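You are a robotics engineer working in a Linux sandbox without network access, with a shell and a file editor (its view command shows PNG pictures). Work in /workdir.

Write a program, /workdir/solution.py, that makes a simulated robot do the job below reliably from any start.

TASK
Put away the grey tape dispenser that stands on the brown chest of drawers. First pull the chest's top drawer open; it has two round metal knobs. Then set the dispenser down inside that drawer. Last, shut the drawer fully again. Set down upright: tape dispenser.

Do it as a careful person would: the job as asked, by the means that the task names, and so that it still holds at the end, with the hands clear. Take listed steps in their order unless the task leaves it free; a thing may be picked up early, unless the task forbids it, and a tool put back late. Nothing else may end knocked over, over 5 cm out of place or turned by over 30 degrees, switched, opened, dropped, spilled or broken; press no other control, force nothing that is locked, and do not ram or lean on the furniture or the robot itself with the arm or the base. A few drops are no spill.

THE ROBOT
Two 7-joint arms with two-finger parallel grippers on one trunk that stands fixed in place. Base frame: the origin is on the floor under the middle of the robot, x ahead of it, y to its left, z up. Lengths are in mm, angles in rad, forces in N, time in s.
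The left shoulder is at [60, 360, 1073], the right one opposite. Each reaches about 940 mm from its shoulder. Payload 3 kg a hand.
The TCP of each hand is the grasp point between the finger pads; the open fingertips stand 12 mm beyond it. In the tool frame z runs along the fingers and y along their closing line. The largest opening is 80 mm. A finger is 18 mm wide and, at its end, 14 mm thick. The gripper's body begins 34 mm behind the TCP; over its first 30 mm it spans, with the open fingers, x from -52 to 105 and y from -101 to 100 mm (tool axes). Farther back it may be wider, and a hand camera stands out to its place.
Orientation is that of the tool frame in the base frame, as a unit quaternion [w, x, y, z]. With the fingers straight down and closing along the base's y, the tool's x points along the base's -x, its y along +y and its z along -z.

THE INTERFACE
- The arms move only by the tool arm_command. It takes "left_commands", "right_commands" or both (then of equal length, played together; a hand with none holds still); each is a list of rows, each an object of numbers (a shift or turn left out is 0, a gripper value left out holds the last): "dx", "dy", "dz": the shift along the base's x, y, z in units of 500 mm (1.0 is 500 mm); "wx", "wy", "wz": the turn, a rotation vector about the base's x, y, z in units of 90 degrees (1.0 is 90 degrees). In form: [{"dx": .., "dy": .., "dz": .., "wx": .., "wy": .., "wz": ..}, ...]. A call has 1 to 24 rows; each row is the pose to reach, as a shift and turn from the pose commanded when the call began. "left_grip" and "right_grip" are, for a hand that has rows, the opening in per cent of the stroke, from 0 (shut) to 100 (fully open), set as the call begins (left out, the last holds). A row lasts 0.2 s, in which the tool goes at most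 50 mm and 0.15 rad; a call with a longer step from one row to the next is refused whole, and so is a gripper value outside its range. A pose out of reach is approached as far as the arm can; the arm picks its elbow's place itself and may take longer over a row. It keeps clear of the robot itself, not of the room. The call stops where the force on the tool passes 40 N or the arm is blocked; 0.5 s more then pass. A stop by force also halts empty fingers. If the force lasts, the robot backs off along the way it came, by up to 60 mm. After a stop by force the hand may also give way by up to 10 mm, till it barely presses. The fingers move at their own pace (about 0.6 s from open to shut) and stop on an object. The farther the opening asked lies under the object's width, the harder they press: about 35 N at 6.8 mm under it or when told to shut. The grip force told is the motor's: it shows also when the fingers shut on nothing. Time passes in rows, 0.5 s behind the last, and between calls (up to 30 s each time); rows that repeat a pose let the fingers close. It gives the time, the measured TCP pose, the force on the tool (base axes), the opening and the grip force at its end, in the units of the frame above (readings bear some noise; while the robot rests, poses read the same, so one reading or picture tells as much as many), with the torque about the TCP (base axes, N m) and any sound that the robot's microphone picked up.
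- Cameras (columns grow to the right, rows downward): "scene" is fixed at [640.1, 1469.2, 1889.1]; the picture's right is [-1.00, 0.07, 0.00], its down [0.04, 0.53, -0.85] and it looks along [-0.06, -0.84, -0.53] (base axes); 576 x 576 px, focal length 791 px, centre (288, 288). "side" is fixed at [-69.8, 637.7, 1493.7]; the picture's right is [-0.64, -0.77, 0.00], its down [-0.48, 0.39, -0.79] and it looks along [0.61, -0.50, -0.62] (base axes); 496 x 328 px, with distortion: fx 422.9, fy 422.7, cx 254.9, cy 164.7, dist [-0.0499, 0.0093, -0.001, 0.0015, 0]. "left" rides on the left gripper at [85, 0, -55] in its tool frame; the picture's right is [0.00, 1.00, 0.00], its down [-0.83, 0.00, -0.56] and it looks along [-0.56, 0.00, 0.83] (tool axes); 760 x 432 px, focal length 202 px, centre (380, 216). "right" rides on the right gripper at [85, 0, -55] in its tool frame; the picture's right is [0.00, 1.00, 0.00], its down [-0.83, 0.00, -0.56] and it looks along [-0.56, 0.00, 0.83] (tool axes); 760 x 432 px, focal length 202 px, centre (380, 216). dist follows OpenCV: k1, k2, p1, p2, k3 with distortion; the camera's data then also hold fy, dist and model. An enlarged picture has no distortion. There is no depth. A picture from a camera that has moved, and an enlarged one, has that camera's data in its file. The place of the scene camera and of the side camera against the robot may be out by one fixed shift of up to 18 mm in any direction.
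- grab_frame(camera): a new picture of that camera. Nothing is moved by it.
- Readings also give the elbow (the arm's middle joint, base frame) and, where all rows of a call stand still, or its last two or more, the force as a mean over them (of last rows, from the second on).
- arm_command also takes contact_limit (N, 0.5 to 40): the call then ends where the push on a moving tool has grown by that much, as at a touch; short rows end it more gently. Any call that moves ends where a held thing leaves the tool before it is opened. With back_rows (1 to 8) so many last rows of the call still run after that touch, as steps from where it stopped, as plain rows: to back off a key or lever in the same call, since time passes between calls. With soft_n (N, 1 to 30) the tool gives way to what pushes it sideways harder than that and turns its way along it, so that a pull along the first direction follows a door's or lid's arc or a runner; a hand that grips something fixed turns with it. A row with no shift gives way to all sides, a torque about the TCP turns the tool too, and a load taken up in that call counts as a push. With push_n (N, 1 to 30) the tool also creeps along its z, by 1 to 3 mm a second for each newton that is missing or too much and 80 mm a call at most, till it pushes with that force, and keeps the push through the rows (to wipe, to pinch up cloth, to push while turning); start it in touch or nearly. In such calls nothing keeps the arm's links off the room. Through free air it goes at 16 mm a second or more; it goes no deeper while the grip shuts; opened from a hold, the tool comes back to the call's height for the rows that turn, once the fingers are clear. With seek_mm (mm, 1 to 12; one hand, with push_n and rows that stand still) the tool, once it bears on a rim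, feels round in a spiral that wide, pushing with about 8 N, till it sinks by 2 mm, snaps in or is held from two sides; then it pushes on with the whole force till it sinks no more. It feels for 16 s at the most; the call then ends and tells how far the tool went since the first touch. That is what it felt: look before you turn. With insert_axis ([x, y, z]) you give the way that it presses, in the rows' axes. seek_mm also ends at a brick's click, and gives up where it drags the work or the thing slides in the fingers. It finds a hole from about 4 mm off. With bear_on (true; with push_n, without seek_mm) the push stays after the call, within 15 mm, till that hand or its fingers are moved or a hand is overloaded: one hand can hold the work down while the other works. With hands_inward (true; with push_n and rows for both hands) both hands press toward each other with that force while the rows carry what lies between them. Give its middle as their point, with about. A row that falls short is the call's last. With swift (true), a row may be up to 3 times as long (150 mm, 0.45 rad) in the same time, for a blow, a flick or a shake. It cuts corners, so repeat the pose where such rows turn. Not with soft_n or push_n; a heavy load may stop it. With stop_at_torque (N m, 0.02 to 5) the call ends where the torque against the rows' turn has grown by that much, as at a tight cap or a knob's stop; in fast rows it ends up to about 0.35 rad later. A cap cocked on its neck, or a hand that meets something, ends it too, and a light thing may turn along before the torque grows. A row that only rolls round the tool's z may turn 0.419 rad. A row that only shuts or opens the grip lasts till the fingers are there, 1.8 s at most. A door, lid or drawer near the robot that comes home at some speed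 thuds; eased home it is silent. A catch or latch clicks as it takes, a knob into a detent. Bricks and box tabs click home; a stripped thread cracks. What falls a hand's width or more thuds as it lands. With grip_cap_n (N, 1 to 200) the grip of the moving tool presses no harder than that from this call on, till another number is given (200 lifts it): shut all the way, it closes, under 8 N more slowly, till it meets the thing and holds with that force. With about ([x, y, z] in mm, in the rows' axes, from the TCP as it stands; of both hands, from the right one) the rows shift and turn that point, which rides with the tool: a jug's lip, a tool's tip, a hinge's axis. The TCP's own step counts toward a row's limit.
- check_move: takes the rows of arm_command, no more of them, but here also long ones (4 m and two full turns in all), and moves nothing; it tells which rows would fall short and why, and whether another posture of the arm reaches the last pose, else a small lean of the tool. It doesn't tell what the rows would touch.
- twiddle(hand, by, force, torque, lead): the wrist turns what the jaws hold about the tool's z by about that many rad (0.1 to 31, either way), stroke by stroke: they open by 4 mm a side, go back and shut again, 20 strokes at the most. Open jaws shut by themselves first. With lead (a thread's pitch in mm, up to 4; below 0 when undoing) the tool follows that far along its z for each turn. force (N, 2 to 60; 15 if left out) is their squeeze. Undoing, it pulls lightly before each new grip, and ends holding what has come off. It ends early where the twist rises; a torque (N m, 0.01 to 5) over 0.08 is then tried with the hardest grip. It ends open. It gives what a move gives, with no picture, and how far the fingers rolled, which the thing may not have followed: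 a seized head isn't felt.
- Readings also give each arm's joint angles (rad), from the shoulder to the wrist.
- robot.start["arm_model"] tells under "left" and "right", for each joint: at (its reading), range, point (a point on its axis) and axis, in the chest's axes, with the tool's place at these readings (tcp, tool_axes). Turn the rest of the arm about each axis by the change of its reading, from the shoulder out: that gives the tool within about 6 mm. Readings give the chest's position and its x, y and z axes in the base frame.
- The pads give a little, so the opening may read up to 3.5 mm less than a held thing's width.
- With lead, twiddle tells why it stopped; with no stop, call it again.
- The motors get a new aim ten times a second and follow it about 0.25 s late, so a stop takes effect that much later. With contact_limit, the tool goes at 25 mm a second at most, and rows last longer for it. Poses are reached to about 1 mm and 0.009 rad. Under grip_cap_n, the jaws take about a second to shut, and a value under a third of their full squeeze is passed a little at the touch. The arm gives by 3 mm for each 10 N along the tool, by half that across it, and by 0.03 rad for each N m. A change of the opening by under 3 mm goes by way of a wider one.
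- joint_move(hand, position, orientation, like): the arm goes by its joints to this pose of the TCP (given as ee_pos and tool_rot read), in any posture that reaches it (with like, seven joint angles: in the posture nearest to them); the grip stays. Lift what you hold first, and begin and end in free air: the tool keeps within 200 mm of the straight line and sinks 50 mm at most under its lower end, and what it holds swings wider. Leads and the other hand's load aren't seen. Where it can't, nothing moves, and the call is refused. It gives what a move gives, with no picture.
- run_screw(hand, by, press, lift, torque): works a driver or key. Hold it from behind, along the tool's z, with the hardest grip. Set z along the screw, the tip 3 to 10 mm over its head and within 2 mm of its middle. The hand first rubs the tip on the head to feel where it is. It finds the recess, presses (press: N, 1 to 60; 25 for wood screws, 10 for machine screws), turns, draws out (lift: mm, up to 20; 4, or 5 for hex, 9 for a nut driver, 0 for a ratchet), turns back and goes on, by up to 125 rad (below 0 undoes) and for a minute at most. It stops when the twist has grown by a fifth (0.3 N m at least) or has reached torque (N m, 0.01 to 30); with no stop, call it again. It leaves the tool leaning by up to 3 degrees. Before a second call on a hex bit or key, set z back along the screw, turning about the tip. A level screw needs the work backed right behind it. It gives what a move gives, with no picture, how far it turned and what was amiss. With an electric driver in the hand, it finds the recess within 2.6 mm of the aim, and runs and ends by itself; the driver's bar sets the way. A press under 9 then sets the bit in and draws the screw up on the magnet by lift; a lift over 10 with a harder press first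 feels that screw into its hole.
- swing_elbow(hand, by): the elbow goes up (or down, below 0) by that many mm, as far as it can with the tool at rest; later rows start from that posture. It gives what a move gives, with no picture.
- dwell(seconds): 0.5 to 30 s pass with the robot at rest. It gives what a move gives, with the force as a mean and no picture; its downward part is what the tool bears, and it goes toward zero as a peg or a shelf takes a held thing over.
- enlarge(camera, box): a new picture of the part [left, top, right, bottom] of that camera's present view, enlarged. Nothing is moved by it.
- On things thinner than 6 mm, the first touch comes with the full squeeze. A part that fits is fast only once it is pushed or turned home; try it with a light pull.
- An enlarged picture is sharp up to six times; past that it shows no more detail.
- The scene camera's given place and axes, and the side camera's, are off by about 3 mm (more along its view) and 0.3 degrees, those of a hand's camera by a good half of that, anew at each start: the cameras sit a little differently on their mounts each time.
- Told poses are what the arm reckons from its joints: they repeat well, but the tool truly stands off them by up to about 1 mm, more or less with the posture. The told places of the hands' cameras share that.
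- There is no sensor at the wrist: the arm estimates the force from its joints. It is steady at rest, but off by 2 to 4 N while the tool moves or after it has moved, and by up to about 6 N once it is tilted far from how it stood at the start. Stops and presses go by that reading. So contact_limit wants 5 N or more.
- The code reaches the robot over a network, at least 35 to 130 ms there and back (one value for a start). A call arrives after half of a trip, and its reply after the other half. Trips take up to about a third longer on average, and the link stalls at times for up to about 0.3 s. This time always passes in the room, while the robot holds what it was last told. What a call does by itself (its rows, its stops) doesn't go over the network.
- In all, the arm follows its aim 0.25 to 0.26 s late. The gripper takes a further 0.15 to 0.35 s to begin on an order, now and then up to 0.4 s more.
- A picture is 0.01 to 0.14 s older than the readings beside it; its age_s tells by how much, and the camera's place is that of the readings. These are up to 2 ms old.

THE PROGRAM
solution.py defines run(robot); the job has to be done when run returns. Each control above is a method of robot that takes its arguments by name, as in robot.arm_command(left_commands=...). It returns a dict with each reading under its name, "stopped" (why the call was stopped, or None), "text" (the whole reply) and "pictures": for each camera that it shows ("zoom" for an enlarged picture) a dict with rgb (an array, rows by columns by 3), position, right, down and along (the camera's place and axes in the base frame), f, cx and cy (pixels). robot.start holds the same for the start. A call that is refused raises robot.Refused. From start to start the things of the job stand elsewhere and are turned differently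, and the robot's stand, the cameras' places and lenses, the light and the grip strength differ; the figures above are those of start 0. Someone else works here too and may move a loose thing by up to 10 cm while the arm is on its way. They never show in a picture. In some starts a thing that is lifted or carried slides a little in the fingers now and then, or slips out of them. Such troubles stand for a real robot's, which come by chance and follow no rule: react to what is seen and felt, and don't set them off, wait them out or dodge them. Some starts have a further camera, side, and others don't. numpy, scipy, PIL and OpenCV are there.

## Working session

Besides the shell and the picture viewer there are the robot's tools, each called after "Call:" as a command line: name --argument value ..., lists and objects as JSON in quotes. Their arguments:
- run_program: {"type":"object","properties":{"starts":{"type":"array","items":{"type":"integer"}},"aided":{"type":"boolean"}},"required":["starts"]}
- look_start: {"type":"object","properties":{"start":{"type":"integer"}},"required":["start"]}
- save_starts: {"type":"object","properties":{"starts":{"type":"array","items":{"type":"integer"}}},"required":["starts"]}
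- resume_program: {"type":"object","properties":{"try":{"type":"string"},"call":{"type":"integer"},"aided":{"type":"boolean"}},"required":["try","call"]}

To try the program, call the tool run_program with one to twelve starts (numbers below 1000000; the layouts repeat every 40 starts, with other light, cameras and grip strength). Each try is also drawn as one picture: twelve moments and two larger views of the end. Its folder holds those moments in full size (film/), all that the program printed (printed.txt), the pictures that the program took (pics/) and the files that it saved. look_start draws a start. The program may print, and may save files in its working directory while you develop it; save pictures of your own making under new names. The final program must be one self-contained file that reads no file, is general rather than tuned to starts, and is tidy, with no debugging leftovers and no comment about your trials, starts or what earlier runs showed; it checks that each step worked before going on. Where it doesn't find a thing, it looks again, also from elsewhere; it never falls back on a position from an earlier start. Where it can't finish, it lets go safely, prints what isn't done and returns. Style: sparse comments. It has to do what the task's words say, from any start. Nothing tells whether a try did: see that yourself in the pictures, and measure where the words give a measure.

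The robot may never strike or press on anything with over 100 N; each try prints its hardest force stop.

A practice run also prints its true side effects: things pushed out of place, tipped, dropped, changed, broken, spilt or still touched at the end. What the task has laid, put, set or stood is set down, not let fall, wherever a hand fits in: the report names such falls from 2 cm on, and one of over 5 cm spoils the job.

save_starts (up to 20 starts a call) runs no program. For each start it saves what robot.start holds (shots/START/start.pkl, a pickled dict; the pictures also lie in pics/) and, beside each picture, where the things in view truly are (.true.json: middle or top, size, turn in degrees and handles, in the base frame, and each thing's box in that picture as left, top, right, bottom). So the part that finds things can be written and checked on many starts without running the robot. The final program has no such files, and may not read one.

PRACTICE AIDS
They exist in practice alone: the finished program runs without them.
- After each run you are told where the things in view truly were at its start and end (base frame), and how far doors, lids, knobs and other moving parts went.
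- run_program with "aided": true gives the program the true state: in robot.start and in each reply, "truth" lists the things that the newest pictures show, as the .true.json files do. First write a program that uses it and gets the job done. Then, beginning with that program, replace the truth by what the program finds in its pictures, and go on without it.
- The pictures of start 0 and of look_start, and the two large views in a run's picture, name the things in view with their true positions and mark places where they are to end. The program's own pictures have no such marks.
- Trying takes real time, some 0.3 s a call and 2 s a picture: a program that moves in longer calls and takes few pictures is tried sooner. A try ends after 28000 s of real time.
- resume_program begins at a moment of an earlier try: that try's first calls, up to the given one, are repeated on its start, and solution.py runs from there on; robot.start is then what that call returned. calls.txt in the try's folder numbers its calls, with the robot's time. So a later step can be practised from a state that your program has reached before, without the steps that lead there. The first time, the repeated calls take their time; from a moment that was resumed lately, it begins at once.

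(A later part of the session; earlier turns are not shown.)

```bash
cd /workdir && cat src/d_job.py src/z_dev.py build.sh tv.py
```

```text
class Body:
    """The robot's controls, in poses and millimetres."""

    def __init__(self, robot):
        self.robot, self.state = robot, dict(robot.start)
        self.arms = {hand: Arm(robot.start, hand) for hand in HANDS}

    def call(self, control, **arguments):
        try:
            reply = getattr(self.robot, control)(**arguments)
        except self.robot.Refused as refusal:
            raise Failure(f"{control} was refused: {refusal}") from None
        self.state.update(reply)
        return reply

    def pose(self, hand):
        return Pose(self.state[f"{hand}_ee_pos"], Rotation.from_quat(np.roll(self.state[f"{hand}_tool_rot"], -1)).as_matrix())

    def joints(self, hand):
        return np.array(self.state[f"{hand}_joint angles"])

    def force(self, hand):
        return np.array(self.state[f"{hand}_force"])

    def opening(self, hand):
        return self.state[f"{hand}_opening"]

    def view(self, hand):
        picture = self.call("grab_frame", camera=hand)["pictures"][hand]
        return View(picture, self.pose(hand), self.opening(hand))

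    def grip(self, hand, percent):
        self.call("arm_command", **{f"{hand}_commands": [{}], f"{hand}_grip": percent})
        return self.opening(hand)

    def glide(self, hand, goal, step=30, **options):
        """Goes straight to the goal, easing in and out; tells why it stopped on the way, or None."""
        start = self.pose(hand)
        far, angle = start.gap(goal)
        count = int(np.pi / 2 * max(far, 260 * angle) / step) + 1
        if count > 24:
            return self.glide(hand, start.toward(goal, 0.5), step, **options) or self.glide(hand, goal, step, **options)
        whole = np.append((goal.p - start.p) / 500, rotvec(goal.R @ start.R.T) / (np.pi / 2))
        parts = (1 - np.cos(np.pi * np.arange(1, count + 1) / count)) / 2
        rows = [dict(zip(("dx", "dy", "dz", "wx", "wy", "wz"), (part * whole).tolist())) for part in parts]
        return self.call("arm_command", **{f"{hand}_commands": rows}, **options)["stopped"]

    def move(self, hand, goal, step=30, **options):
        stopped = None
        for _ in range(2):
            if not stopped and np.any(self.pose(hand).gap(goal) > (2.5, 0.03)):
                stopped = self.glide(hand, goal, step, **options)
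        far, angle = self.pose(hand).gap(goal)
        if far > 6 or angle > 0.06:
            raise Failure(f"the {hand} hand stayed {far:.0f} mm from its goal ({stopped or 'out of reach'})")

    def swing(self, hand, goal):
        """Goes by the joints, in stages short enough to keep to the straight way."""
        start = self.joints(hand)
        count = int(np.max(np.abs(goal - start) / [0.9, 0.7, 0.9, 0.7, 1.2, 1.0, 1.8])) + 1
        for q in np.linspace(start, goal, count + 1)[1:]:
            p, R = self.arms[hand].forward(q[None])[:2]
            reply = self.call("joint_move", hand=hand, position=p[0].tolist(), like=q.tolist(),
                              orientation=np.roll(Rotation.from_matrix(R[0]).as_quat(), 1).tolist())
            if reply["stopped"]:
                raise Failure(f"the {hand} arm was stopped: {reply['stopped']}")


class Job(Body):
    def __init__(self, robot):
        super().__init__(robot)
        self.planner, self.wood, self.hold, self.dispenser = None, {}, None, None

    def find_chest(self):
        views = {hand: [View(self.robot.start["pictures"][hand], self.pose(hand), self.opening(hand))] for hand in HANDS}
        for ahead, inward, spin in ((0, 0, 0), (150, 120, 35), (150, 120, -35)):
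            for hand, arm in self.arms.items():
                if ahead:
                    self.move(hand, Pose(parked(arm).p + [ahead, -arm.side * inward, 60], turn(UP, spin) @ leaning(0)))
                    views[hand].append(self.view(hand))
                self.move(hand, parked(arm), 45, **{f"{hand}_grip": 100})
                if not ahead:
                    views[hand].append(self.view(hand))
            chest, support = find_chest(sum(views.values(), []))
            self.wood = {hand: wood_colour(views[hand], chest) for hand in HANDS}
            if np.sort(support)[1] > 0.3 and support.min() > 0.15 and all(c is not None for c in self.wood.values()):
                self.planner = Planner(self.arms, chest)
                return
        raise Failure("the chest was not found")

    def look(self, hand):
        view = self.view(hand)
        view.classify(*self.wood[hand])
        return view

    def travel(self, hand, goal):
        """Brings one arm to a posture in free air, after the other has made room."""
        for name in HANDS:
            if name != hand and np.abs(self.joints(name) - self.planner.rest[name][0]).max() > 0.3:
                self.travel_alone(name, self.planner.rest[name][0])
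        self.travel_alone(hand, goal)

    def travel_alone(self, hand, goal):
        trouble = Failure(f"the {hand} arm has no clear way")
        for attempt in range(3):
            way = next(itertools.islice(self.planner.ways(hand, self.joints(hand), goal), 8 * attempt, None), None)
            try:
                for q in way or ():
                    self.swing(hand, q)
            except Failure as failure:
                trouble = failure
            if np.abs(self.joints(hand) - goal).max() < 0.25:
                return
        raise trouble

    def travel_to_any(self, options):
        """Goes to the first option's posture that can be reached, and gives the rest of that option."""
        trouble = Failure("there is no way to reach it")
        for _, hand, posture, *rest in options[:6]:
            try:
                self.travel(hand, posture)
                return (hand, *rest)
            except Failure as failure:
                trouble = failure
        raise trouble

    def pass_knob(self, stages):
        """Goes through these poses of the knob's route, and finds the knob from them."""
        hand, side, tilt, roll = self.hold
        knob = guess = self.planner.knob(side, self.planner.pull)
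        sightings = []
        for stage in stages:
            self.move(hand, self.planner.knob_route(knob, tilt, roll)[stage], 20)
            view = self.view(hand)
            point = spot_knob(view, knob.p, knob.R[:, 0], 24)
            if point is not None:
                sightings.append((view.origin, point))
                knob = Pose(meet(sightings, guess, (0.02, 0.001, 0.4)), guess.R)
        if not sightings:
            raise Failure("the knob was not seen")
        return knob

    def slide_drawer(self, goal):
        """Takes the drawer by its knob to the goal; to shut it, on till it bears."""
        (hand, side, tilt, roll), planner = self.hold, self.planner
        knob = self.pass_knob((3, 2, 1))
        if planner.pull:
            planner.pull = -planner.chest.local(knob.p)[0]
        else:
            planner.chest += (knob.p - planner.knob(side, 0).p) * [1, 1, 0]
        try:
            self.move(hand, planner.knob_route(knob, tilt, roll)[0], 10, contact_limit=12)
            unloaded, start, began, inward = self.force(hand), self.pose(hand), planner.pull, knob.R[:, 0]
            if abs(self.grip(hand, 0) - 2 * KNOB_RADIUS) > 5:
                raise Failure("the fingers missed the knob")
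            stops = np.linspace(began, max(goal, 12), 1 + int(np.ceil(abs(goal - began) / 100)))[1:]
            for stop in [*stops, *([] if goal else [-12])]:
                push = self.force(hand) - unloaded
                shift = GIVE * (push - inward * (push @ inward)) + (planner.pull - stop) * inward
                stopped = self.glide(hand, self.pose(hand) + shift, 14, **(dict(contact_limit=15) if stop < 0 else {}))
                planner.pull = began - (self.pose(hand).p - start.p) @ inward
                if stopped or self.opening(hand) < KNOB_RADIUS:
                    break
            self.glide(hand, self.pose(hand) + GIVE * (self.force(hand) - unloaded))
        finally:
            self.grip(hand, 100)
            planner.pull = -planner.chest.local(self.pass_knob((1, 2, 3)).p)[0]
            print('PULL', planner.pull)

    def open_drawer(self):
        options = self.planner.knob_options()
        hand, pull, *rest = self.travel_to_any(options)
        self.hold = (hand, *rest)
        for _ in range(4):
            try:
                self.slide_drawer(pull)
            except Failure as failure:
                print("Trying again:", failure)
            if self.planner.pull > pull - 8:
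                self.over_knob = self.joints(hand)
                return
        raise Failure("the drawer would not open")

    def shut_drawer(self):
        self.travel(self.hold[0], self.over_knob)
        for _ in range(4):
            try:
                self.slide_drawer(0)
            except Failure as failure:
                print("Trying again:", failure)
            if self.planner.pull < 4:
                return
        raise Failure("the drawer would not shut")

    def look_from(self, eye, target):
        postures = {hand: self.joints(hand) for hand in HANDS}
        chest = self.planner.chest
        return self.look(*self.travel_to_any(self.planner.view_options(chest.place(eye), chest.place(target), postures)))

    def survey(self):
        """Finds the dispenser, the things round it and what lies in the drawer."""
        chest, pull = self.planner.chest, self.planner.pull
        sides = sorted((-170, 250), key=lambda y: np.linalg.norm(self.pose(self.hold[0]).p - chest.place([0, y, 1000])))
        views = [self.look_from((30 - pull / 2, y, 1190), (60, 0.7 * y, 880)) for y in sides]
        plan = (TOP_FRONT, -TOP_HALF), (TOP_BACK, TOP_HALF)
        dispenser, fit = find_dispenser(views, chest, TOP_Z, *plan)
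        over = chest.local(dispenser.p) if fit > 0.3 else np.array([230, 0, TOP_Z])
        views.append(self.look_from(over + (-50, 30, 330), over + (20, 30, 0)))
        dispenser, fit = find_dispenser(views, chest, TOP_Z, *plan)
        if fit < 0.4:
            raise Failure("the dispenser was not found")
        self.planner.things = Things(views, chest, dispenser)
        return dispenser, Clutter(views, chest, pull)

    def take_dispenser(self, hand, dispenser, grip):
        for stage in (2, 1):
            self.move(hand, self.planner.grip_route(hand, dispenser, grip)[stage], 20)
            seen, fit = fit_dispenser([self.look(hand)], [dispenser])
            if fit < 0.4 or np.any(dispenser.gap(seen) > (15, 0.2)):
                raise Failure("the dispenser is no longer where it was")
            dispenser = seen
        self.move(hand, dispenser @ grip.pose, 10, contact_limit=10)
        if abs(self.grip(hand, 0) - 2 * HALF_WIDTH) > 6:
            raise Failure("the fingers missed the dispenser")
        return dispenser

    def let_go(self, hand):
        self.grip(hand, 100)
        if self.pose(hand).p[2] < HOVER_Z - 20:
            self.glide(hand, self.pose(hand) + 45 * UP, 15)
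            shift = 50 * unit((self.arms[hand].shoulder - self.pose(hand).p) * [1, 1, 0]) * (self.pose(hand).p[2] > TOP_Z)
            self.glide(hand, raised(self.pose(hand), HOVER_Z, shift))

    def slide(self, dispenser):
        hand, grip, goal = self.travel_to_any(self.planner.slide_options(dispenser))
        try:
            self.take_dispenser(hand, dispenser, grip)
            self.move(hand, goal @ grip._replace(roll=0).pose, 8)
        finally:
            self.let_go(hand)

    def carry(self, dispenser, options):
        hand, grip, spot, height = self.travel_to_any(options)
        try:
            dispenser = self.take_dispenser(hand, dispenser, grip)
            lifted, over, down = self.planner.carry_route(dispenser, spot, grip, height)[:3]
            for pose, step in ((lifted, 12), (over, 22), (down + 35 * UP, 16)):
                self.move(hand, pose, step)
                self.look(hand)
                if self.opening(hand) < 2 * HALF_WIDTH - 8:
                    raise Failure("the dispenser slipped out of the fingers")
            self.glide(hand, down + -5 * UP, 8, contact_limit=12)
        finally:
            self.let_go(hand)
        seen, fit = fit_dispenser([self.look(hand)], [spot])
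        return fit > 0.4

    def put_away(self):
        for _ in range(8):
            try:
                dispenser, clutter = self.survey()
                options = self.planner.carry_options(dispenser, clutter)
                if not options:
                    self.slide(dispenser)
                elif self.carry(dispenser, options) or True:
                    return
            except Failure as failure:
                print("Trying again:", failure)
        raise Failure("the dispenser could not be put into the drawer")


def run(robot):
    job = Job(robot)
    steps = [("find the chest", job.find_chest), ("open the drawer", job.open_drawer),
             ("set the dispenser down in it", job.put_away), ("shut the drawer", job.shut_drawer)]
    for done, (_, step) in enumerate(steps):
        try:
            step()
        except Failure as failure:
            print(f"Stopped: {failure}. Not done: {', '.join(name for name, _ in steps[done:])}.")
            return
    print("The dispenser stands in the top drawer, and the drawer is shut.")


# ---- development only
import pickle as _pk, time as _tm
np.set_printoptions(suppress=True, linewidth=220, precision=1)
_LOG = []
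_TRUTH = {}
_call = Body.call
def _c(self, control, **a):
    try:
        r = _call(self, control, **a)
    except Failure as f:
        print('   !!', f); raise
    for t in r.get('truth') or []: _TRUTH[t['name']] = t
    h = a.get('hand') or a.get('camera') or ('left' if 'left_commands' in a else 'right')
    if control == 'grab_frame':
        _LOG.append(dict(hand=h, picture=dict(r['pictures'][h]), p=self.pose(h).p, R=self.pose(h).R, opening=self.opening(h), truth=r.get('truth'), clock=self.state['clock']))
        t = [t for t in r.get('truth') or [] if t['name'] == 'tape dispenser']
        print('  %.1f view#%d %s' % (self.state['clock'], len(_LOG) - 1, h), *[(x['centre'], x['yaw'], x['tilt'], x['foot_top_z']) for x in t])
    else:
        extra = {k: v for k, v in a.items() if k.endswith('grip') or k == 'contact_limit'}
        print('  %.1f %s %s' % (r['clock'], control[:5], h[0]), self.pose(h).p, 'F', self.force(h), 'op', self.opening(h), 'q', self.joints(h), np.round(a['like'], 1) if 'like' in a else '', extra or '', r['stopped'] or '', 'SHORT' if 'short' in r['text'] or 'reach' in r['text'] else '')
        if r['stopped'] or 'sound' in r['text']: print('     TEXT', [l for l in r['text'].split('\n') if not l.startswith(('left', 'right', 'chest', 'clock'))])
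    return r
Body.call = _c
def _show(v):
    if isinstance(v, Pose): return '<%s %.1f>' % (v.p, v.heading)
    if isinstance(v, (tuple, list)) and not isinstance(v, Grip): return '(' + ', '.join(_show(x) for x in v[:7]) + ')'
    if isinstance(v, np.ndarray): return str(np.round(v, 2).tolist())
    if isinstance(v, float): return '%.2f' % v
    return str(v)[:70]
def _wrap(owner, name, first=False):
    f = owner[name] if isinstance(owner, dict) else getattr(owner, name)
    def g(*a, **k):
        t = _tm.process_time(); r = f(*a, **k)
        print('*', name, _show((len(r), r[0]) if first and r else r), '%.1fs' % (_tm.process_time() - t)); return r
    if isinstance(owner, dict): owner[name] = g
    else: setattr(owner, name, g)
for _n in ('find_chest', 'spot_knob', 'fit_dispenser'): _wrap(globals(), _n)
for _n in ('knob_options', 'carry_options', 'slide_options'): _wrap(Planner, _n, True)
for _n in ('pass_knob',): _wrap(Job, _n)
_init = Job.__init__
def _i(self, robot):
    _init(self, robot); globals()['_JOB'] = self
Job.__init__ = _i
_run = run
def run(robot):
    try:
        _run(robot)
    finally:
        P = _JOB.planner
        _pk.dump(dict(log=_LOG, wood=_JOB.wood, chest=P and (P.chest.p, P.chest.R)), open('log.pkl', 'wb'))
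#!/bin/bash
cd /workdir; cat src/a_model.py src/b_vision.py src/b2_vision.py src/c_plan.py src/d_job.py > /tmp/sol.py
[ "$1" = dev ] && cat src/z_dev.py >> /tmp/sol.py
python -c "import ast;ast.parse(open('/tmp/sol.py').read())" && cp /tmp/sol.py solution.py; wc -l solution.py
from common import load, chest as tchest, loadpic
import time,sys
exec(open('src/a_model.py').read()+open('src/b_vision.py').read()+open('src/b2_vision.py').read()+open('src/c_plan.py').read())
def tool(s,h):
    w,x,y,z=s[h+'_tool_rot']; return Pose(s[h+'_ee_pos'],Rotation.from_quat([x,y,z,w]).as_matrix())
def sviews(s): return [View(s['pictures'][h],tool(s,h),s[h+'_opening']) for h in HANDS]

class TrueThings:
    def __init__(s,T,C): s.T,s.C=T,C
    def distance(s,at):
        d=np.full(at.shape[:-1],99.); T,C=s.T,s.C
        if 'mug' in T:
            mg=T['mug']; y=np.radians(mg['yaw']); e=np.array([np.cos(y),np.sin(y),0]); mc=np.array(mg['centre'])-19*e
            d=np.minimum(d,np.minimum(post_distance(at,*C.local(mc)[:2],39,975),post_distance(at,*C.local(mc+60*e)[:2],15,965)))
        if 'hole punch' in T:
            pc=C.local(T['hole punch']['centre']); d=np.minimum(d,box_distance(at,(pc[0]-57,pc[1]-53,880),(pc[0]+57,pc[1]+53,958)))
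        return d-MARG
MARG=3
def tdisp(T):
    tt=T['tape dispenser']; return Pose([*tt['centre'][:2],tt['foot_top_z'][0]],turn(UP,tt['yaw']))
```

```bash
cd /workdir && ls runs && cut -c1-200 runs/010_start7/printed.txt
```

```text
003_start8
004_start34
005_start17
006_start34
007_start2
008_start2
009_start2
010_start0
010_start1
010_start7
010_start9
  1.6 arm_c l [ 329.9  490.3 1250.1] F [ 1.5  1.7 -1.8] op 79.9 q [-0.3 -0.8 -0.1  2.3 -0.1  1.6 -0.4]  {'left_grip': 100}  
  1.6 view#0 left ([573.0, 653.0, 916.0], 119.0, 0, [880.0, 952.0])
  6.3 arm_c r [ 329.8 -490.2 1249.9] F [ 0.4  0.9 -0.8] op 79.9 q [ 0.3 -0.9 -0.4  2.3 -0.4  1.7  0. ]  {'right_grip': 100}  
  6.3 view#1 right ([573.0, 653.0, 916.0], 119.0, 0, [880.0, 952.0])
* find_chest (<[552.  484.6   0. ] 89.8>, [0.77, 0.62, 0.0, 0.6]) 0.6s
  9.7 arm_c l [ 479.5  370.2 1310.4] F [ 1.5  1.  -2.1] op 79.9 q [-0.4 -0.4  0.3  1.9  0.1  1.7  0.5]    
  9.7 view#2 left ([573.0, 653.0, 916.0], 119.0, 0, [880.0, 952.0])
  12.0 arm_c l [ 329.6  489.6 1250. ] F [ 1.9 -0.7  0.5] op 79.9 q [-0.3 -0.8 -0.1  2.3 -0.1  1.6 -0.4]  {'left_grip': 100}  
  14.7 arm_c r [ 479.8 -369.8 1310.1] F [-1.2  0.  -0.4] op 79.9 q [ 0.7 -0.5 -0.5  1.8 -0.2  1.7 -0.4]    
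  14.7 view#3 right ([573.0, 653.0, 916.0], 119.0, 0, [880.0, 952.0])
  17.0 arm_c r [ 330.  -490.1 1250.4] F [ 1.3  0.5 -0.4] op 79.9 q [ 0.3 -0.9 -0.4  2.3 -0.4  1.7  0. ]  {'right_grip': 100}  
* find_chest (<[549.2 482.5   0. ] 89.6>, [0.79, 0.68, 0.7, 0.66]) 0.6s
* knob_options (1842, (3.56, left, [0.38, -0.21, -0.07, 2.54, -0.89, 1.77, -1.47], 300.00, 1, 63, 45)) 5.8s
  25.7 joint l [ 384.4  435.1 1060.1] F [2.3 0.7 1.5] op 79.9 q [ 0.4 -0.2 -0.1  2.5 -0.9  1.8 -1.5] [ 0.4 -0.2 -0.1  2.5 -0.9  1.8 -1.5]   
  25.7 view#4 left ([573.0, 653.0, 916.0], 119.0, 0, [880.0, 952.0])
* spot_knob None 0.0s
  28.9 arm_c l [384.1 466.7 910.3] F [ 1.3 -0.7  2.6] op 79.9 q [ 0.3  0.1 -0.1  2.6 -1.   1.5 -1.2]    
  28.9 view#5 left ([573.0, 653.0, 916.0], 119.0, 0, [880.0, 952.0])
* spot_knob None 0.0s
  31.3 arm_c l [384.7 466.1 805.1] F [ 1.3 -0.5  2.1] op 79.9 q [ 0.3  0.5 -0.1  2.5 -1.   1.3 -1. ]    
  31.3 view#6 left ([573.0, 653.0, 916.0], 119.0, 0, [880.0, 952.0])
* spot_knob [347.27, 484.71, 770.16] 0.0s
* pass_knob <[346.1 485.  769. ] 89.6> 0.1s
  34.5 arm_c l [347.1 482.4 770.1] F [ 2.2 -0.1 -0.8] op 79.9 q [ 0.3  0.6 -0.2  2.5 -1.   1.2 -0.9]  {'contact_limit': 12}  
  36.4 arm_c l [349.  482.5 768.2] F [ 8.4  0.6 -2.9] op 34.2 q [ 0.3  0.6 -0.2  2.5 -1.   1.2 -0.9]  {'left_grip': 0}  
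  39.3 arm_c l [349.  387.8 768. ] F [ 5.8 13.9  0. ] op 34.2 q [ 0.4  0.6 -0.   2.5 -0.8  1.3 -0.9]    
  42.3 arm_c l [349.2 283.  768.2] F [ 4.3 13.6  0.7] op 34.2 q [ 0.5  0.6  0.1  2.3 -0.6  1.5 -0.9]    
  45.3 arm_c l [349.2 182.9 768.1] F [ 1.4 13.3  2.2] op 34.2 q [ 0.6  0.8  0.2  2.1 -0.5  1.6 -0.9]    
  46.0 arm_c l [349.2 182.9 768.2] F [ 4.2  0.7 -4.4] op 34.2 q [ 0.6  0.8  0.2  2.1 -0.5  1.6 -0.9]    
  48.0 arm_c l [349.3 182.9 768.2] F [0.8 0.8 2.7] op 79.9 q [ 0.6  0.8  0.2  2.1 -0.5  1.6 -0.9]  {'left_grip': 100}  
  49.4 arm_c l [380.  166.7 808.5] F [-0.6  0.8 -2.4] op 79.9 q [ 0.6  0.7  0.2  2.  -0.5  1.7 -1. ]    
  50.1 arm_c l [379.9 167.  805.3] F [-0.2  0.5  1.1] op 79.9 q [ 0.6  0.7  0.2  2.  -0.5  1.7 -0.9]    
  50.1 view#7 left ([573.0, 653.0, 916.0], 119.0, 0, [880.0, 952.0])
* spot_knob [345.05, 186.26, 768.04] 0.0s
  52.6 arm_c l [381.7 168.5 909.7] F [ 1.4  0.  -2.6] op 79.9 q [ 0.6  0.5  0.2  2.  -0.5  1.9 -1. ]    
  52.6 view#8 left ([573.0, 653.0, 916.0], 119.0, 0, [880.0, 952.0])
* spot_knob None 0.0s
  55.9 arm_c l [ 382.7  237.7 1060. ] F [ 1.8 -1.3 -0.6] op 79.9 q [ 0.5  0.1  0.2  2.2 -0.6  2.  -1.3]    
  55.9 view#9 left ([573.0, 653.0, 916.0], 119.0, 0, [880.0, 952.0])
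* spot_knob None 0.0s
* pass_knob <[346. 186. 769.] 89.6> 0.1s
PULL 299.00569062889997
  58.2 joint l [ 360.9  360.3 1094.4] F [ 2.  -0.7  0.2] op 79.9 q [ 0.1 -0.4  0.1  2.4 -0.3  1.7 -0.2] [ 0.1 -0.4  0.1  2.4 -0.3  1.7 -0.2]   
  60.4 joint l [ 329.9  444.6 1134.7] F [ 1.  -0.8 -1.4] op 79.9 q [-0.3 -0.9  0.   2.7  0.   1.4  0.9] [-0.3 -0.9 -0.   2.7 -0.   1.4  0.9]   
  60.4 view#10 left ([573.0, 653.0, 916.0], 119.0, 0, [880.0, 952.0])
  62.3 joint l [ 507.2  461.4 1183.5] F [-0.1  1.7 -1.5] op 79.9 q [-0.1 -0.3 -0.1  2.1  0.1  1.3  1.3] [-0.1 -0.3 -0.2  2.1  0.1  1.3  1.3]   
  64.0 joint l [ 694.   443.9 1133.6] F [ 0.1  0.7 -0.2] op 79.9 q [ 0.1  0.3 -0.3  1.6  0.1  1.3  1.6] [ 0.1  0.3 -0.3  1.6  0.1  1.3  1.6]   
  64.0 view#11 left ([573.0, 653.0, 916.0], 119.0, 0, [880.0, 952.0])
* fit_dispenser (<[577.1 650.6 880. ] 119.4>, 0.84) 0.1s
  66.1 joint l [ 546.7  662.3 1129.7] F [ 1.7  0.4 -2.4] op 79.9 q [-0.5  0.2 -0.2  1.7  0.3  1.5  0.8] [-0.5  0.2 -0.2  1.7  0.3  1.5  0.8]   
  66.1 view#12 left ([573.0, 653.0, 916.0], 119.0, 0, [880.0, 952.0])
* fit_dispenser (<[576.8 651.4 880. ] 118.9>, 0.83) 0.2s
* carry_options () 1.3s
* slide_options (12, (1.49, left, [-0.42, -0.0, -0.11, 2.1, -0.0, 1.04, -1.6], Grip(lean=0, x=10, z=38, flipped=True, roll=0), <[576.8 651.4 880. ] 153.9>)) 1.7s
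  72.3 joint l [ 537.8  654.1 1091.6] F [ 2.9  0.3 -0.8] op 79.9 q [-0.5  0.1 -0.1  1.9  0.2  1.3 -0.4] [-0.4  0.1 -0.2  1.9  0.2  1.3 -0.4]   
  74.7 joint l [ 529.2  634.7 1059.8] F [ 2.2  0.4 -0.9] op 79.9 q [-0.4 -0.  -0.1  2.1 -0.   1.  -1.6] [-0.4 -0.  -0.1  2.1 -0.   1.  -1.6]   
  74.7 view#13 left ([573.0, 653.0, 916.0], 119.0, 0, [880.0, 952.0])
* fit_dispenser (<[571.7 654.2 880. ] 117.2>, 0.79) 0.1s
  77.0 arm_c l [567.  662.8 976.5] F [ 1.2 -0.1 -0.3] op 79.9 q [-0.4  0.2 -0.1  2.   0.   0.9 -1.7]    
  77.0 view#14 left ([629.0, 700.0, 916.0], 110.0, 0, [880.0, 952.0])
* fit_dispenser (<[573.9  21.7 880. ] -100.2>, 0.00) 0.1s
  77.9 arm_c l [566.9 662.8 976.4] F [ 0.8 -0.7  0.2] op 79.9 q [-0.4  0.2 -0.1  2.   0.   0.9 -1.7]  {'left_grip': 100}  
  79.5 arm_c l [ 566.8  662.9 1021.2] F [ 0.4 -0.7 -2.9] op 79.9 q [-0.4  0.2 -0.1  2.   0.   1.  -1.6]    
  80.8 arm_c l [ 524.   637.5 1059.1] F [ 1.6  0.6 -2.8] op 79.9 q [-0.4 -0.  -0.1  2.1  0.   1.  -1.6]    
Trying again: the dispenser is no longer where it was
  83.9 joint l [ 619.9  560.  1095.4] F [-0.5  2.4 -1.1] op 79.9 q [-0.2  0.1 -0.2  1.8  0.   1.2  0. ] [-0.1  0.1 -0.2  1.8  0.1  1.2  0. ]   
  86.9 joint l [ 693.5  444.2 1133.3] F [ 3.2  1.1 -2.3] op 79.9 q [ 0.1  0.3 -0.3  1.6  0.1  1.3  1.7] [ 0.1  0.3 -0.3  1.6  0.1  1.3  1.6]   
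  86.9 view#15 left ([629.0, 700.0, 916.0], 110.0, 0, [880.0, 952.0])
  88.9 joint l [ 506.4  461.9 1184.6] F [ 0.8  1.3 -1. ] op 79.9 q [-0.1 -0.3 -0.1  2.1  0.   1.3  1.3] [-0.1 -0.3 -0.1  2.1  0.   1.3  1.3]   
  90.6 joint l [ 329.3  444.  1134.6] F [2.2 0.6 0.1] op 79.9 q [-0.3 -0.9  0.   2.7 -0.   1.4  0.9] [-0.3 -0.9 -0.   2.7 -0.   1.4  0.9]   
  90.6 view#16 left ([629.0, 700.0, 916.0], 110.0, 0, [880.0, 952.0])
* fit_dispenser (<[634.2 696.9 880. ] 111.1>, 0.75) 0.1s
  92.8 joint l [ 485.8  548.5 1199.3] F [ 1.6  0.7 -1.2] op 79.9 q [-0.5 -0.2  0.   2.   0.1  1.5  0.9] [-0.5 -0.2  0.   2.   0.1  1.5  0.9]   
  94.7 joint l [ 604.4  708.2 1129.8] F [ 1.3 -0.8  0.4] op 79.9 q [-0.7  0.4  0.   1.3  0.3  1.6  0.9] [-0.7  0.4  0.1  1.3  0.3  1.6  0.9]   
  94.7 view#17 left ([629.0, 700.0, 916.0], 110.0, 0, [880.0, 952.0])
* fit_dispenser (<[632.5 697.2 880. ] 109.5>, 0.77) 0.2s
* carry_options () 1.0s
* slide_options (12, (4.13, left, [-0.42, 0.19, -0.04, 1.87, -0.29, 1.07, -1.55], Grip(lean=15, x=8, z=36, flipped=True, roll=0), <[563.6 741.8 880. ] 109.5>)) 1.4s
  100.0 joint l [ 597.7  695.8 1089.1] F [2.  1.  1.1] op 79.9 q [-0.6  0.3  0.   1.6 -0.   1.3 -0.3] [-0.5  0.3 -0.   1.6 -0.   1.3 -0.3]   
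  102.4 joint l [ 591.6  666.9 1060.3] F [ 1.3 -0.4 -0.4] op 79.9 q [-0.5  0.2 -0.   1.9 -0.3  1.1 -1.5] [-0.4  0.2 -0.   1.9 -0.3  1.1 -1.6]   
  102.4 view#18 left ([629.0, 700.0, 916.0], 110.0, 0, [880.0, 952.0])
* fit_dispenser (<[627.6 701.8 880. ] 108.4>, 0.77) 0.1s
  104.7 arm_c l [629.1 697.9 972.4] F [0.8 0.4 0. ] op 79.9 q [-0.4  0.4 -0.1  1.8 -0.3  0.9 -1.6]    
  104.7 view#19 left ([629.0, 700.0, 916.0], 110.0, 0, [880.0, 952.0])
* fit_dispenser (<[627.8 701.8 880. ] 109.1>, 0.85) 0.1s
  107.9 arm_c l [624.8 708.4 918.8] F [1.  0.4 0.1] op 79.9 q [-0.4  0.5 -0.1  1.8 -0.3  0.8 -1.5]  {'contact_limit': 10}  
  109.7 arm_c l [625.3 708.3 919. ] F [ 2.4  0.2 -1.1] op 58.0 q [-0.4  0.5 -0.1  1.8 -0.3  0.8 -1.5]  {'left_grip': 0}  
  113.2 arm_c l [562.5 747.2 919.2] F [ 7.  -3.5  1.5] op 58.0 q [-0.5  0.4 -0.1  1.9 -0.3  0.7 -1.6]    
  114.8 arm_c l [562.4 747.2 919.1] F [ 3.3 -1.  -0.7] op 79.9 q [-0.5  0.4 -0.1  1.9 -0.3  0.7 -1.6]  {'left_grip': 100}  
  116.4 arm_c l [560.6 748.7 963.9] F [ 0.5  0.5 -1. ] op 79.9 q [-0.5  0.3 -0.1  1.9 -0.3  0.8 -1.6]    
  118.2 arm_c l [ 520.7  718.2 1060.4] F [ 1.7  1.8 -1.2] op 79.9 q [-0.5  0.1 -0.1  2.  -0.3  1.  -1.7]    
  121.3 joint l [ 623.9  603.8 1094.4] F [ 0.1  1.4 -1. ] op 79.9 q [-0.2  0.2 -0.2  1.8 -0.1  1.2 -0. ] [-0.2  0.2 -0.2  1.8 -0.1  1.2 -0. ]   
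  124.3 joint l [ 693.6  443.8 1133.9] F [ 0.5  2.6 -1.9] op 79.9 q [ 0.1  0.3 -0.3  1.6  0.1  1.3  1.7] [ 0.1  0.3 -0.3  1.6  0.1  1.3  1.6]   
  124.3 view#20 left ([565.0, 739.0, 916.0], 110.0, 0, [880.0, 952.0])
  126.3 joint l [ 506.2  460.6 1185.7] F [ 2.2  2.4 -1.2] op 79.9 q [-0.1 -0.3 -0.1  2.1  0.   1.3  1.3] [-0.1 -0.3 -0.1  2.1  0.   1.3  1.3]   
  128.1 joint l [ 328.8  444.5 1135.5] F [ 3.   0.9 -1.4] op 79.9 q [-0.3 -0.9 -0.   2.7 -0.   1.4  0.9] [-0.3 -0.9 -0.   2.7 -0.   1.4  0.9]   
  128.1 view#21 left ([565.0, 739.0, 916.0], 110.0, 0, [880.0, 952.0])
* fit_dispenser (<[569.  736.8 880. ] 108.8>, 0.83) 0.1s
  130.1 joint l [ 455.3  568.8 1192.1] F [ 0.7  0.4 -0.2] op 79.9 q [-0.5 -0.3 -0.1  2.   0.1  1.5  0.8] [-0.5 -0.3 -0.1  2.   0.1  1.5  0.8]   
  131.9 joint l [ 539.5  747.9 1129.1] F [ 1.2  1.4 -1.6] op 79.9 q [-0.6  0.4 -0.2  1.4  0.3  1.6  0.7] [-0.7  0.4 -0.1  1.4  0.3  1.6  0.8]   
  131.9 view#22 left ([565.0, 739.0, 916.0], 110.0, 0, [880.0, 952.0])
* fit_dispenser (<[568.6 736.3 880. ] 108.6>, 0.83) 0.2s
* carry_options () 0.8s
* slide_options (6, (8.04, left, [-0.29, 0.08, -0.28, 2.02, -0.28, 0.99, -1.67], Grip(lean=15, x=8, z=36, flipped=True, roll=0), <[547.9 798.  880. ] 108.6>)) 1.0s
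  136.6 joint l [ 530.6  736.2 1088.9] F [ 1.7  1.1 -0.8] op 79.9 q [-0.5  0.2 -0.2  1.7  0.   1.3 -0.5] [-0.4  0.2 -0.2  1.7  0.   1.3 -0.5]   
  138.9 joint l [ 530.6  701.9 1060.6] F [1.2 2.4 0.3] op 79.9 q [-0.3  0.1 -0.2  2.  -0.3  1.  -1.7] [-0.3  0.1 -0.3  2.  -0.3  1.  -1.7]   
  138.9 view#23 left ([565.0, 739.0, 916.0], 110.0, 0, [880.0, 952.0])
* fit_dispenser (<[564.8 739.7 880. ] 107.6>, 0.78) 0.1s
  141.2 arm_c l [565.7 735.9 971.7] F [-0.7 -0.9  0.3] op 79.9 q [-0.3  0.3 -0.3  1.9 -0.2  0.8 -1.7]    
  141.2 view#24 left ([565.0, 739.0, 916.0], 110.0, 0, [880.0, 952.0])
* fit_dispenser (<[564.2 740.5 880. ] 109.4>, 0.86) 0.1s
  144.4 arm_c l [561.2 747.3 918.9] F [ 2.  -0.2 -0.3] op 79.9 q [-0.3  0.4 -0.3  1.9 -0.2  0.7 -1.7]  {'contact_limit': 10}  
  146.1 arm_c l [561.2 747.2 919. ] F [ 1.4 -1.3 -1.1] op 58.0 q [-0.3  0.4 -0.3  1.9 -0.2  0.7 -1.7]  {'left_grip': 0}  
  149.1 arm_c l [545.8 803.9 918.9] F [ 2.3 -2.6 -1.9] op 58.0 q [-0.4  0.5 -0.3  1.9 -0.2  0.7 -1.8]    
  150.2 arm_c l [546.  804.6 919. ] F [ 2.  -0.5 -1.7] op 79.9 q [-0.4  0.5 -0.3  1.9 -0.2  0.7 -1.8]  {'left_grip': 100}  
  151.8 arm_c l [545.7 804.3 964.3] F [ 1.3 -0.4 -1.3] op 79.9 q [-0.4  0.4 -0.3  1.8 -0.2  0.8 -1.8]    
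  153.6 arm_c l [ 509.1  770.7 1059.8] F [ 1.4  2.1 -1. ] op 79.9 q [-0.4  0.1 -0.3  2.  -0.2  1.  -1.8]    
  156.2 joint l [ 442.2  588.5 1135.3] F [ 1.5  1.2 -2. ] op 79.9 q [-0.4 -0.4 -0.1  2.3 -0.1  1.2 -0.5] [-0.3 -0.4 -0.2  2.3 -0.1  1.2 -0.5]   
  158.8 joint l [ 329.7  444.5 1135. ] F [2.3 1.1 0.2] op 79.9 q [-0.3 -0.9  0.   2.7 -0.   1.4  0.9] [-0.3 -0.9 -0.   2.7 -0.   1.4  0.9]   
  158.8 view#25 left ([549.0, 796.0, 916.0], 108.0, 0, [880.0, 952.0])
  160.7 joint l [ 506.6  462.1 1183.8] F [-1.2 -0.1 -3.1] op 79.9 q [-0.1 -0.3 -0.1  2.1  0.1  1.4  1.2] [-0.1 -0.3 -0.2  2.1  0.1  1.3  1.3]   
  163.1 joint l [ 693.4  444.2 1133.8] F [ 2.2 -1.  -0.6] op 79.9 q [ 0.1  0.3 -0.3  1.6  0.1  1.3  1.6] [ 0.1  0.3 -0.3  1.6  0.1  1.3  1.6]   
  163.1 view#26 left ([549.0, 796.0, 916.0], 108.0, 0, [880.0, 952.0])
* fit_dispenser (<[553.2 795.3 880. ] 108.0>, 0.84) 0.1s
  166.3 joint l [ 524.7  823.4 1146.9] F [ 1.9  2.  -1.6] op 79.9 q [-0.5  0.4 -0.4  1.3  0.2  1.5  0.7] [-0.5  0.4 -0.4  1.4  0.2  1.5  0.7]   
  166.3 view#27 left ([549.0, 796.0, 916.0], 108.0, 0, [880.0, 952.0])
* fit_dispenser (<[551.6 794.8 880. ] 108.2>, 0.82) 0.2s
* carry_options (4, (7.84, left, [-0.53, 0.14, -0.13, 1.96, -0.28, 0.98, -1.77], Grip(lean=15, x=8, z=36, flipped=True, roll=0), <[616.3 380.4 715. ] 104.6>, 125.00)) 8.1s
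  177.8 joint l [ 531.   771.4 1098.2] F [ 2.5 -0.7 -0.5] op 79.9 q [-0.5  0.3 -0.2  1.7 -0.1  1.3 -0.4] [-0.5  0.3 -0.2  1.7 -0.1  1.3 -0.4]   
  180.4 joint l [ 515.7  757.6 1060.6] F [ 0.7 -0.3 -0.6] op 79.9 q [-0.5  0.1 -0.1  2.  -0.3  1.  -1.8] [-0.5  0.1 -0.1  2.  -0.3  1.  -1.8]   
  180.4 view#28 left ([549.0, 796.0, 916.0], 108.0, 0, [880.0, 952.0])
* fit_dispenser (<[548.2 797.4 880. ] 106.7>, 0.81) 0.1s
  182.7 arm_c l [549.6 793.  971.4] F [ 0.  -0.4 -0.2] op 79.9 q [-0.6  0.4 -0.1  1.9 -0.3  0.8 -1.8]    
  182.7 view#29 left ([549.0, 796.0, 916.0], 108.0, 0, [880.0, 952.0])
* fit_dispenser (<[547.8 797.  880. ] 107.6>, 0.88) 0.1s
  185.9 arm_c l [545.2 803.6 919.4] F [ 3.6 -0.9 -0.7] op 79.9 q [-0.6  0.5 -0.1  1.9 -0.3  0.7 -1.8]  {'contact_limit': 10}  
  187.6 arm_c l [545.6 803.9 919.7] F [ 1.8 -0.5 -2.2] op 58.1 q [-0.6  0.5 -0.1  1.9 -0.3  0.7 -1.8]  {'left_grip': 0}  
  191.5 arm_c l [ 545.6  804.1 1042.9] F [ 0.7  0.2 -7.5] op 58.1 q [-0.6  0.3 -0.1  1.8 -0.2  1.  -1.8]    
  191.5 view#30 left ([548.0, 796.0, 1039.0], 108.0, 0, [1003.0, 1076.0])
  195.3 arm_c l [ 580.3  595.5 1044.1] F [ 0.4 -0.3 -6.8] op 58.1 q [-0.4  0.1 -0.   2.  -0.3  1.  -1.5]    
  199.1 arm_c l [ 614.9  387.  1043.7] F [ 1.6 -0.1 -7.1] op 58.1 q [-0.1  0.1  0.2  2.  -0.3  1.1 -1.1]    
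  199.1 view#31 left ([616.0, 379.0, 1040.0], 105.0, 0, [1004.0, 1076.0])
  202.3 arm_c l [614.  388.  916.2] F [ 0.8 -0.6 -6.3] op 58.1 q [-0.1  0.3  0.1  2.1 -0.4  0.8 -1. ]    
  205.5 arm_c l [614.1 386.6 789.2] F [ 1.4 -0.1 -5.6] op 58.1 q [-0.1  0.5  0.1  2.1 -0.5  0.6 -0.9]    
  205.5 view#32 left ([617.0, 378.0, 785.0], 106.0, 0, [749.0, 822.0])
  208.1 arm_c l [614.8 388.2 754.9] F [ 0.5  0.  -7. ] op 58.1 q [-0.1  0.6  0.1  2.1 -0.6  0.6 -0.9]  {'contact_limit': 12} stopped in row 8 (left hand): the force on the tool changed by as much as w
     TEXT ["stopped in row 8 (left hand): the force on the tool changed by as much as was asked; the commanded pose now lies on the row's line, as far along as the tool got"]
  209.6 arm_c l [614.9 387.5 754.9] F [ 1.5 -0.2 -0.4] op 79.9 q [-0.1  0.6  0.1  2.1 -0.6  0.6 -0.9]  {'left_grip': 100}  
  211.2 arm_c l [614.9 388.1 799.8] F [ 0.3 -0.1 -2. ] op 79.9 q [-0.1  0.5  0.1  2.1 -0.5  0.6 -0.9]    
  214.6 arm_c l [ 614.6  387.4 1060.2] F [ 1.3  1.4 -3.5] op 79.9 q [-0.1  0.1  0.2  2.  -0.3  1.2 -1.2]    
  214.6 view#33 left ([618.0, 380.0, 751.0], 106.0, 0, [715.0, 787.0])
* fit_dispenser (<[615.3 382.5 715. ] 104.9>, 0.78) 0.0s
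  216.6 joint l [ 382.3  237.8 1059.9] F [ 1.6  0.3 -1.2] op 79.9 q [ 0.4  0.1  0.3  2.2 -0.6  2.  -1.3] [ 0.5  0.1  0.2  2.2 -0.6  2.  -1.3]   
  216.6 view#34 left ([618.0, 380.0, 751.0], 106.0, 0, [715.0, 787.0])
* spot_knob None 0.0s
  219.8 arm_c l [379.5 168.3 909.7] F [1.8 0.4 0.4] op 79.9 q [ 0.5  0.5  0.3  2.1 -0.5  1.9 -1. ]    
  219.8 view#35 left ([618.0, 380.0, 751.0], 106.0, 0, [715.0, 787.0])
* spot_knob None 0.0s
  222.3 arm_c l [380.7 168.  806. ] F [ 1.5 -0.6  1.8] op 79.9 q [ 0.6  0.7  0.2  2.  -0.5  1.7 -0.9]    
  222.3 view#36 left ([618.0, 380.0, 751.0], 106.0, 0, [715.0, 787.0])
* spot_knob [345.48, 185.99, 767.41] 0.0s
* pass_knob <[347.  185.6 769. ] 89.6> 0.1s
  225.3 arm_c l [347.5 183.1 769.2] F [1.3 0.7 0.2] op 79.9 q [ 0.6  0.7  0.2  2.1 -0.5  1.6 -0.9]  {'contact_limit': 12}  
  226.9 arm_c l [349.  183.2 767.8] F [ 4.8 -0.6  0.7] op 34.2 q [ 0.6  0.8  0.2  2.1 -0.5  1.6 -0.9]  {'left_grip': 0}  
  229.6 arm_c l [349.  272.8 767.9] F [ -1.3 -14.7  -3.5] op 34.2 q [ 0.5  0.7  0.2  2.3 -0.6  1.5 -0.9]    
  232.6 arm_c l [349.  374.9 767.9] F [ -4.7 -16.    0.8] op 34.2 q [ 0.4  0.6  0.   2.4 -0.8  1.3 -0.9]    
  235.4 arm_c l [348.8 470.5 768. ] F [  0.6 -13.6   0.6] op 34.2 q [ 0.3  0.6 -0.1  2.5 -1.   1.2 -0.9]    
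  236.9 arm_c l [349.2 484.5 768.2] F [ 3.2  2.2 -0.4] op 34.2 q [ 0.2  0.6 -0.1  2.5 -1.1  1.2 -0.9]  {'contact_limit': 15} stopped in row 3 (left hand): the force on the tool changed by as much as w
     TEXT ['heard: click', "stopped in row 3 (left hand): the force on the tool changed by as much as was asked; the commanded pose now lies on the row's line, as far along as the tool got"]
  237.7 arm_c l [349.2 484.5 768.2] F [ 3.3  2.2 -0.8] op 34.2 q [ 0.2  0.6 -0.1  2.5 -1.1  1.2 -0.9]    
  239.1 arm_c l [349.2 484.5 768.2] F [ 1.5 -0.6 -0.9] op 79.9 q [ 0.2  0.6 -0.1  2.5 -1.1  1.2 -0.9]  {'left_grip': 100}  
  240.6 arm_c l [382.6 468.4 805.1] F [ 1.5  0.  -0.2] op 79.9 q [ 0.3  0.5 -0.1  2.5 -1.   1.3 -1. ]    
  240.6 view#37 left ([618.0, 679.0, 751.0], 106.0, 0, [715.0, 787.0])
* spot_knob [345.82, 484.8, 768.71] 0.0s
  243.2 arm_c l [381.6 466.7 910.1] F [ 0.8  0.6 -2.2] op 79.9 q [ 0.3  0.1 -0.1  2.6 -1.   1.4 -1.2]    
  243.2 view#38 left ([618.0, 679.0, 751.0], 106.0, 0, [715.0, 787.0])
* spot_knob None 0.0s
  246.4 arm_c l [ 382.4  437.7 1060.2] F [ 0.5  0.4 -0.9] op 79.9 q [ 0.3 -0.2 -0.   2.6 -0.9  1.8 -1.5]    
  246.4 view#39 left ([618.0, 679.0, 751.0], 106.0, 0, [715.0, 787.0])
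* spot_knob None 0.0s
* pass_knob <[346.1 484.8 769. ] 89.6> 0.1s
PULL 0.2219030370273896
The dispenser stands in the top drawer, and the drawer is shut.
```

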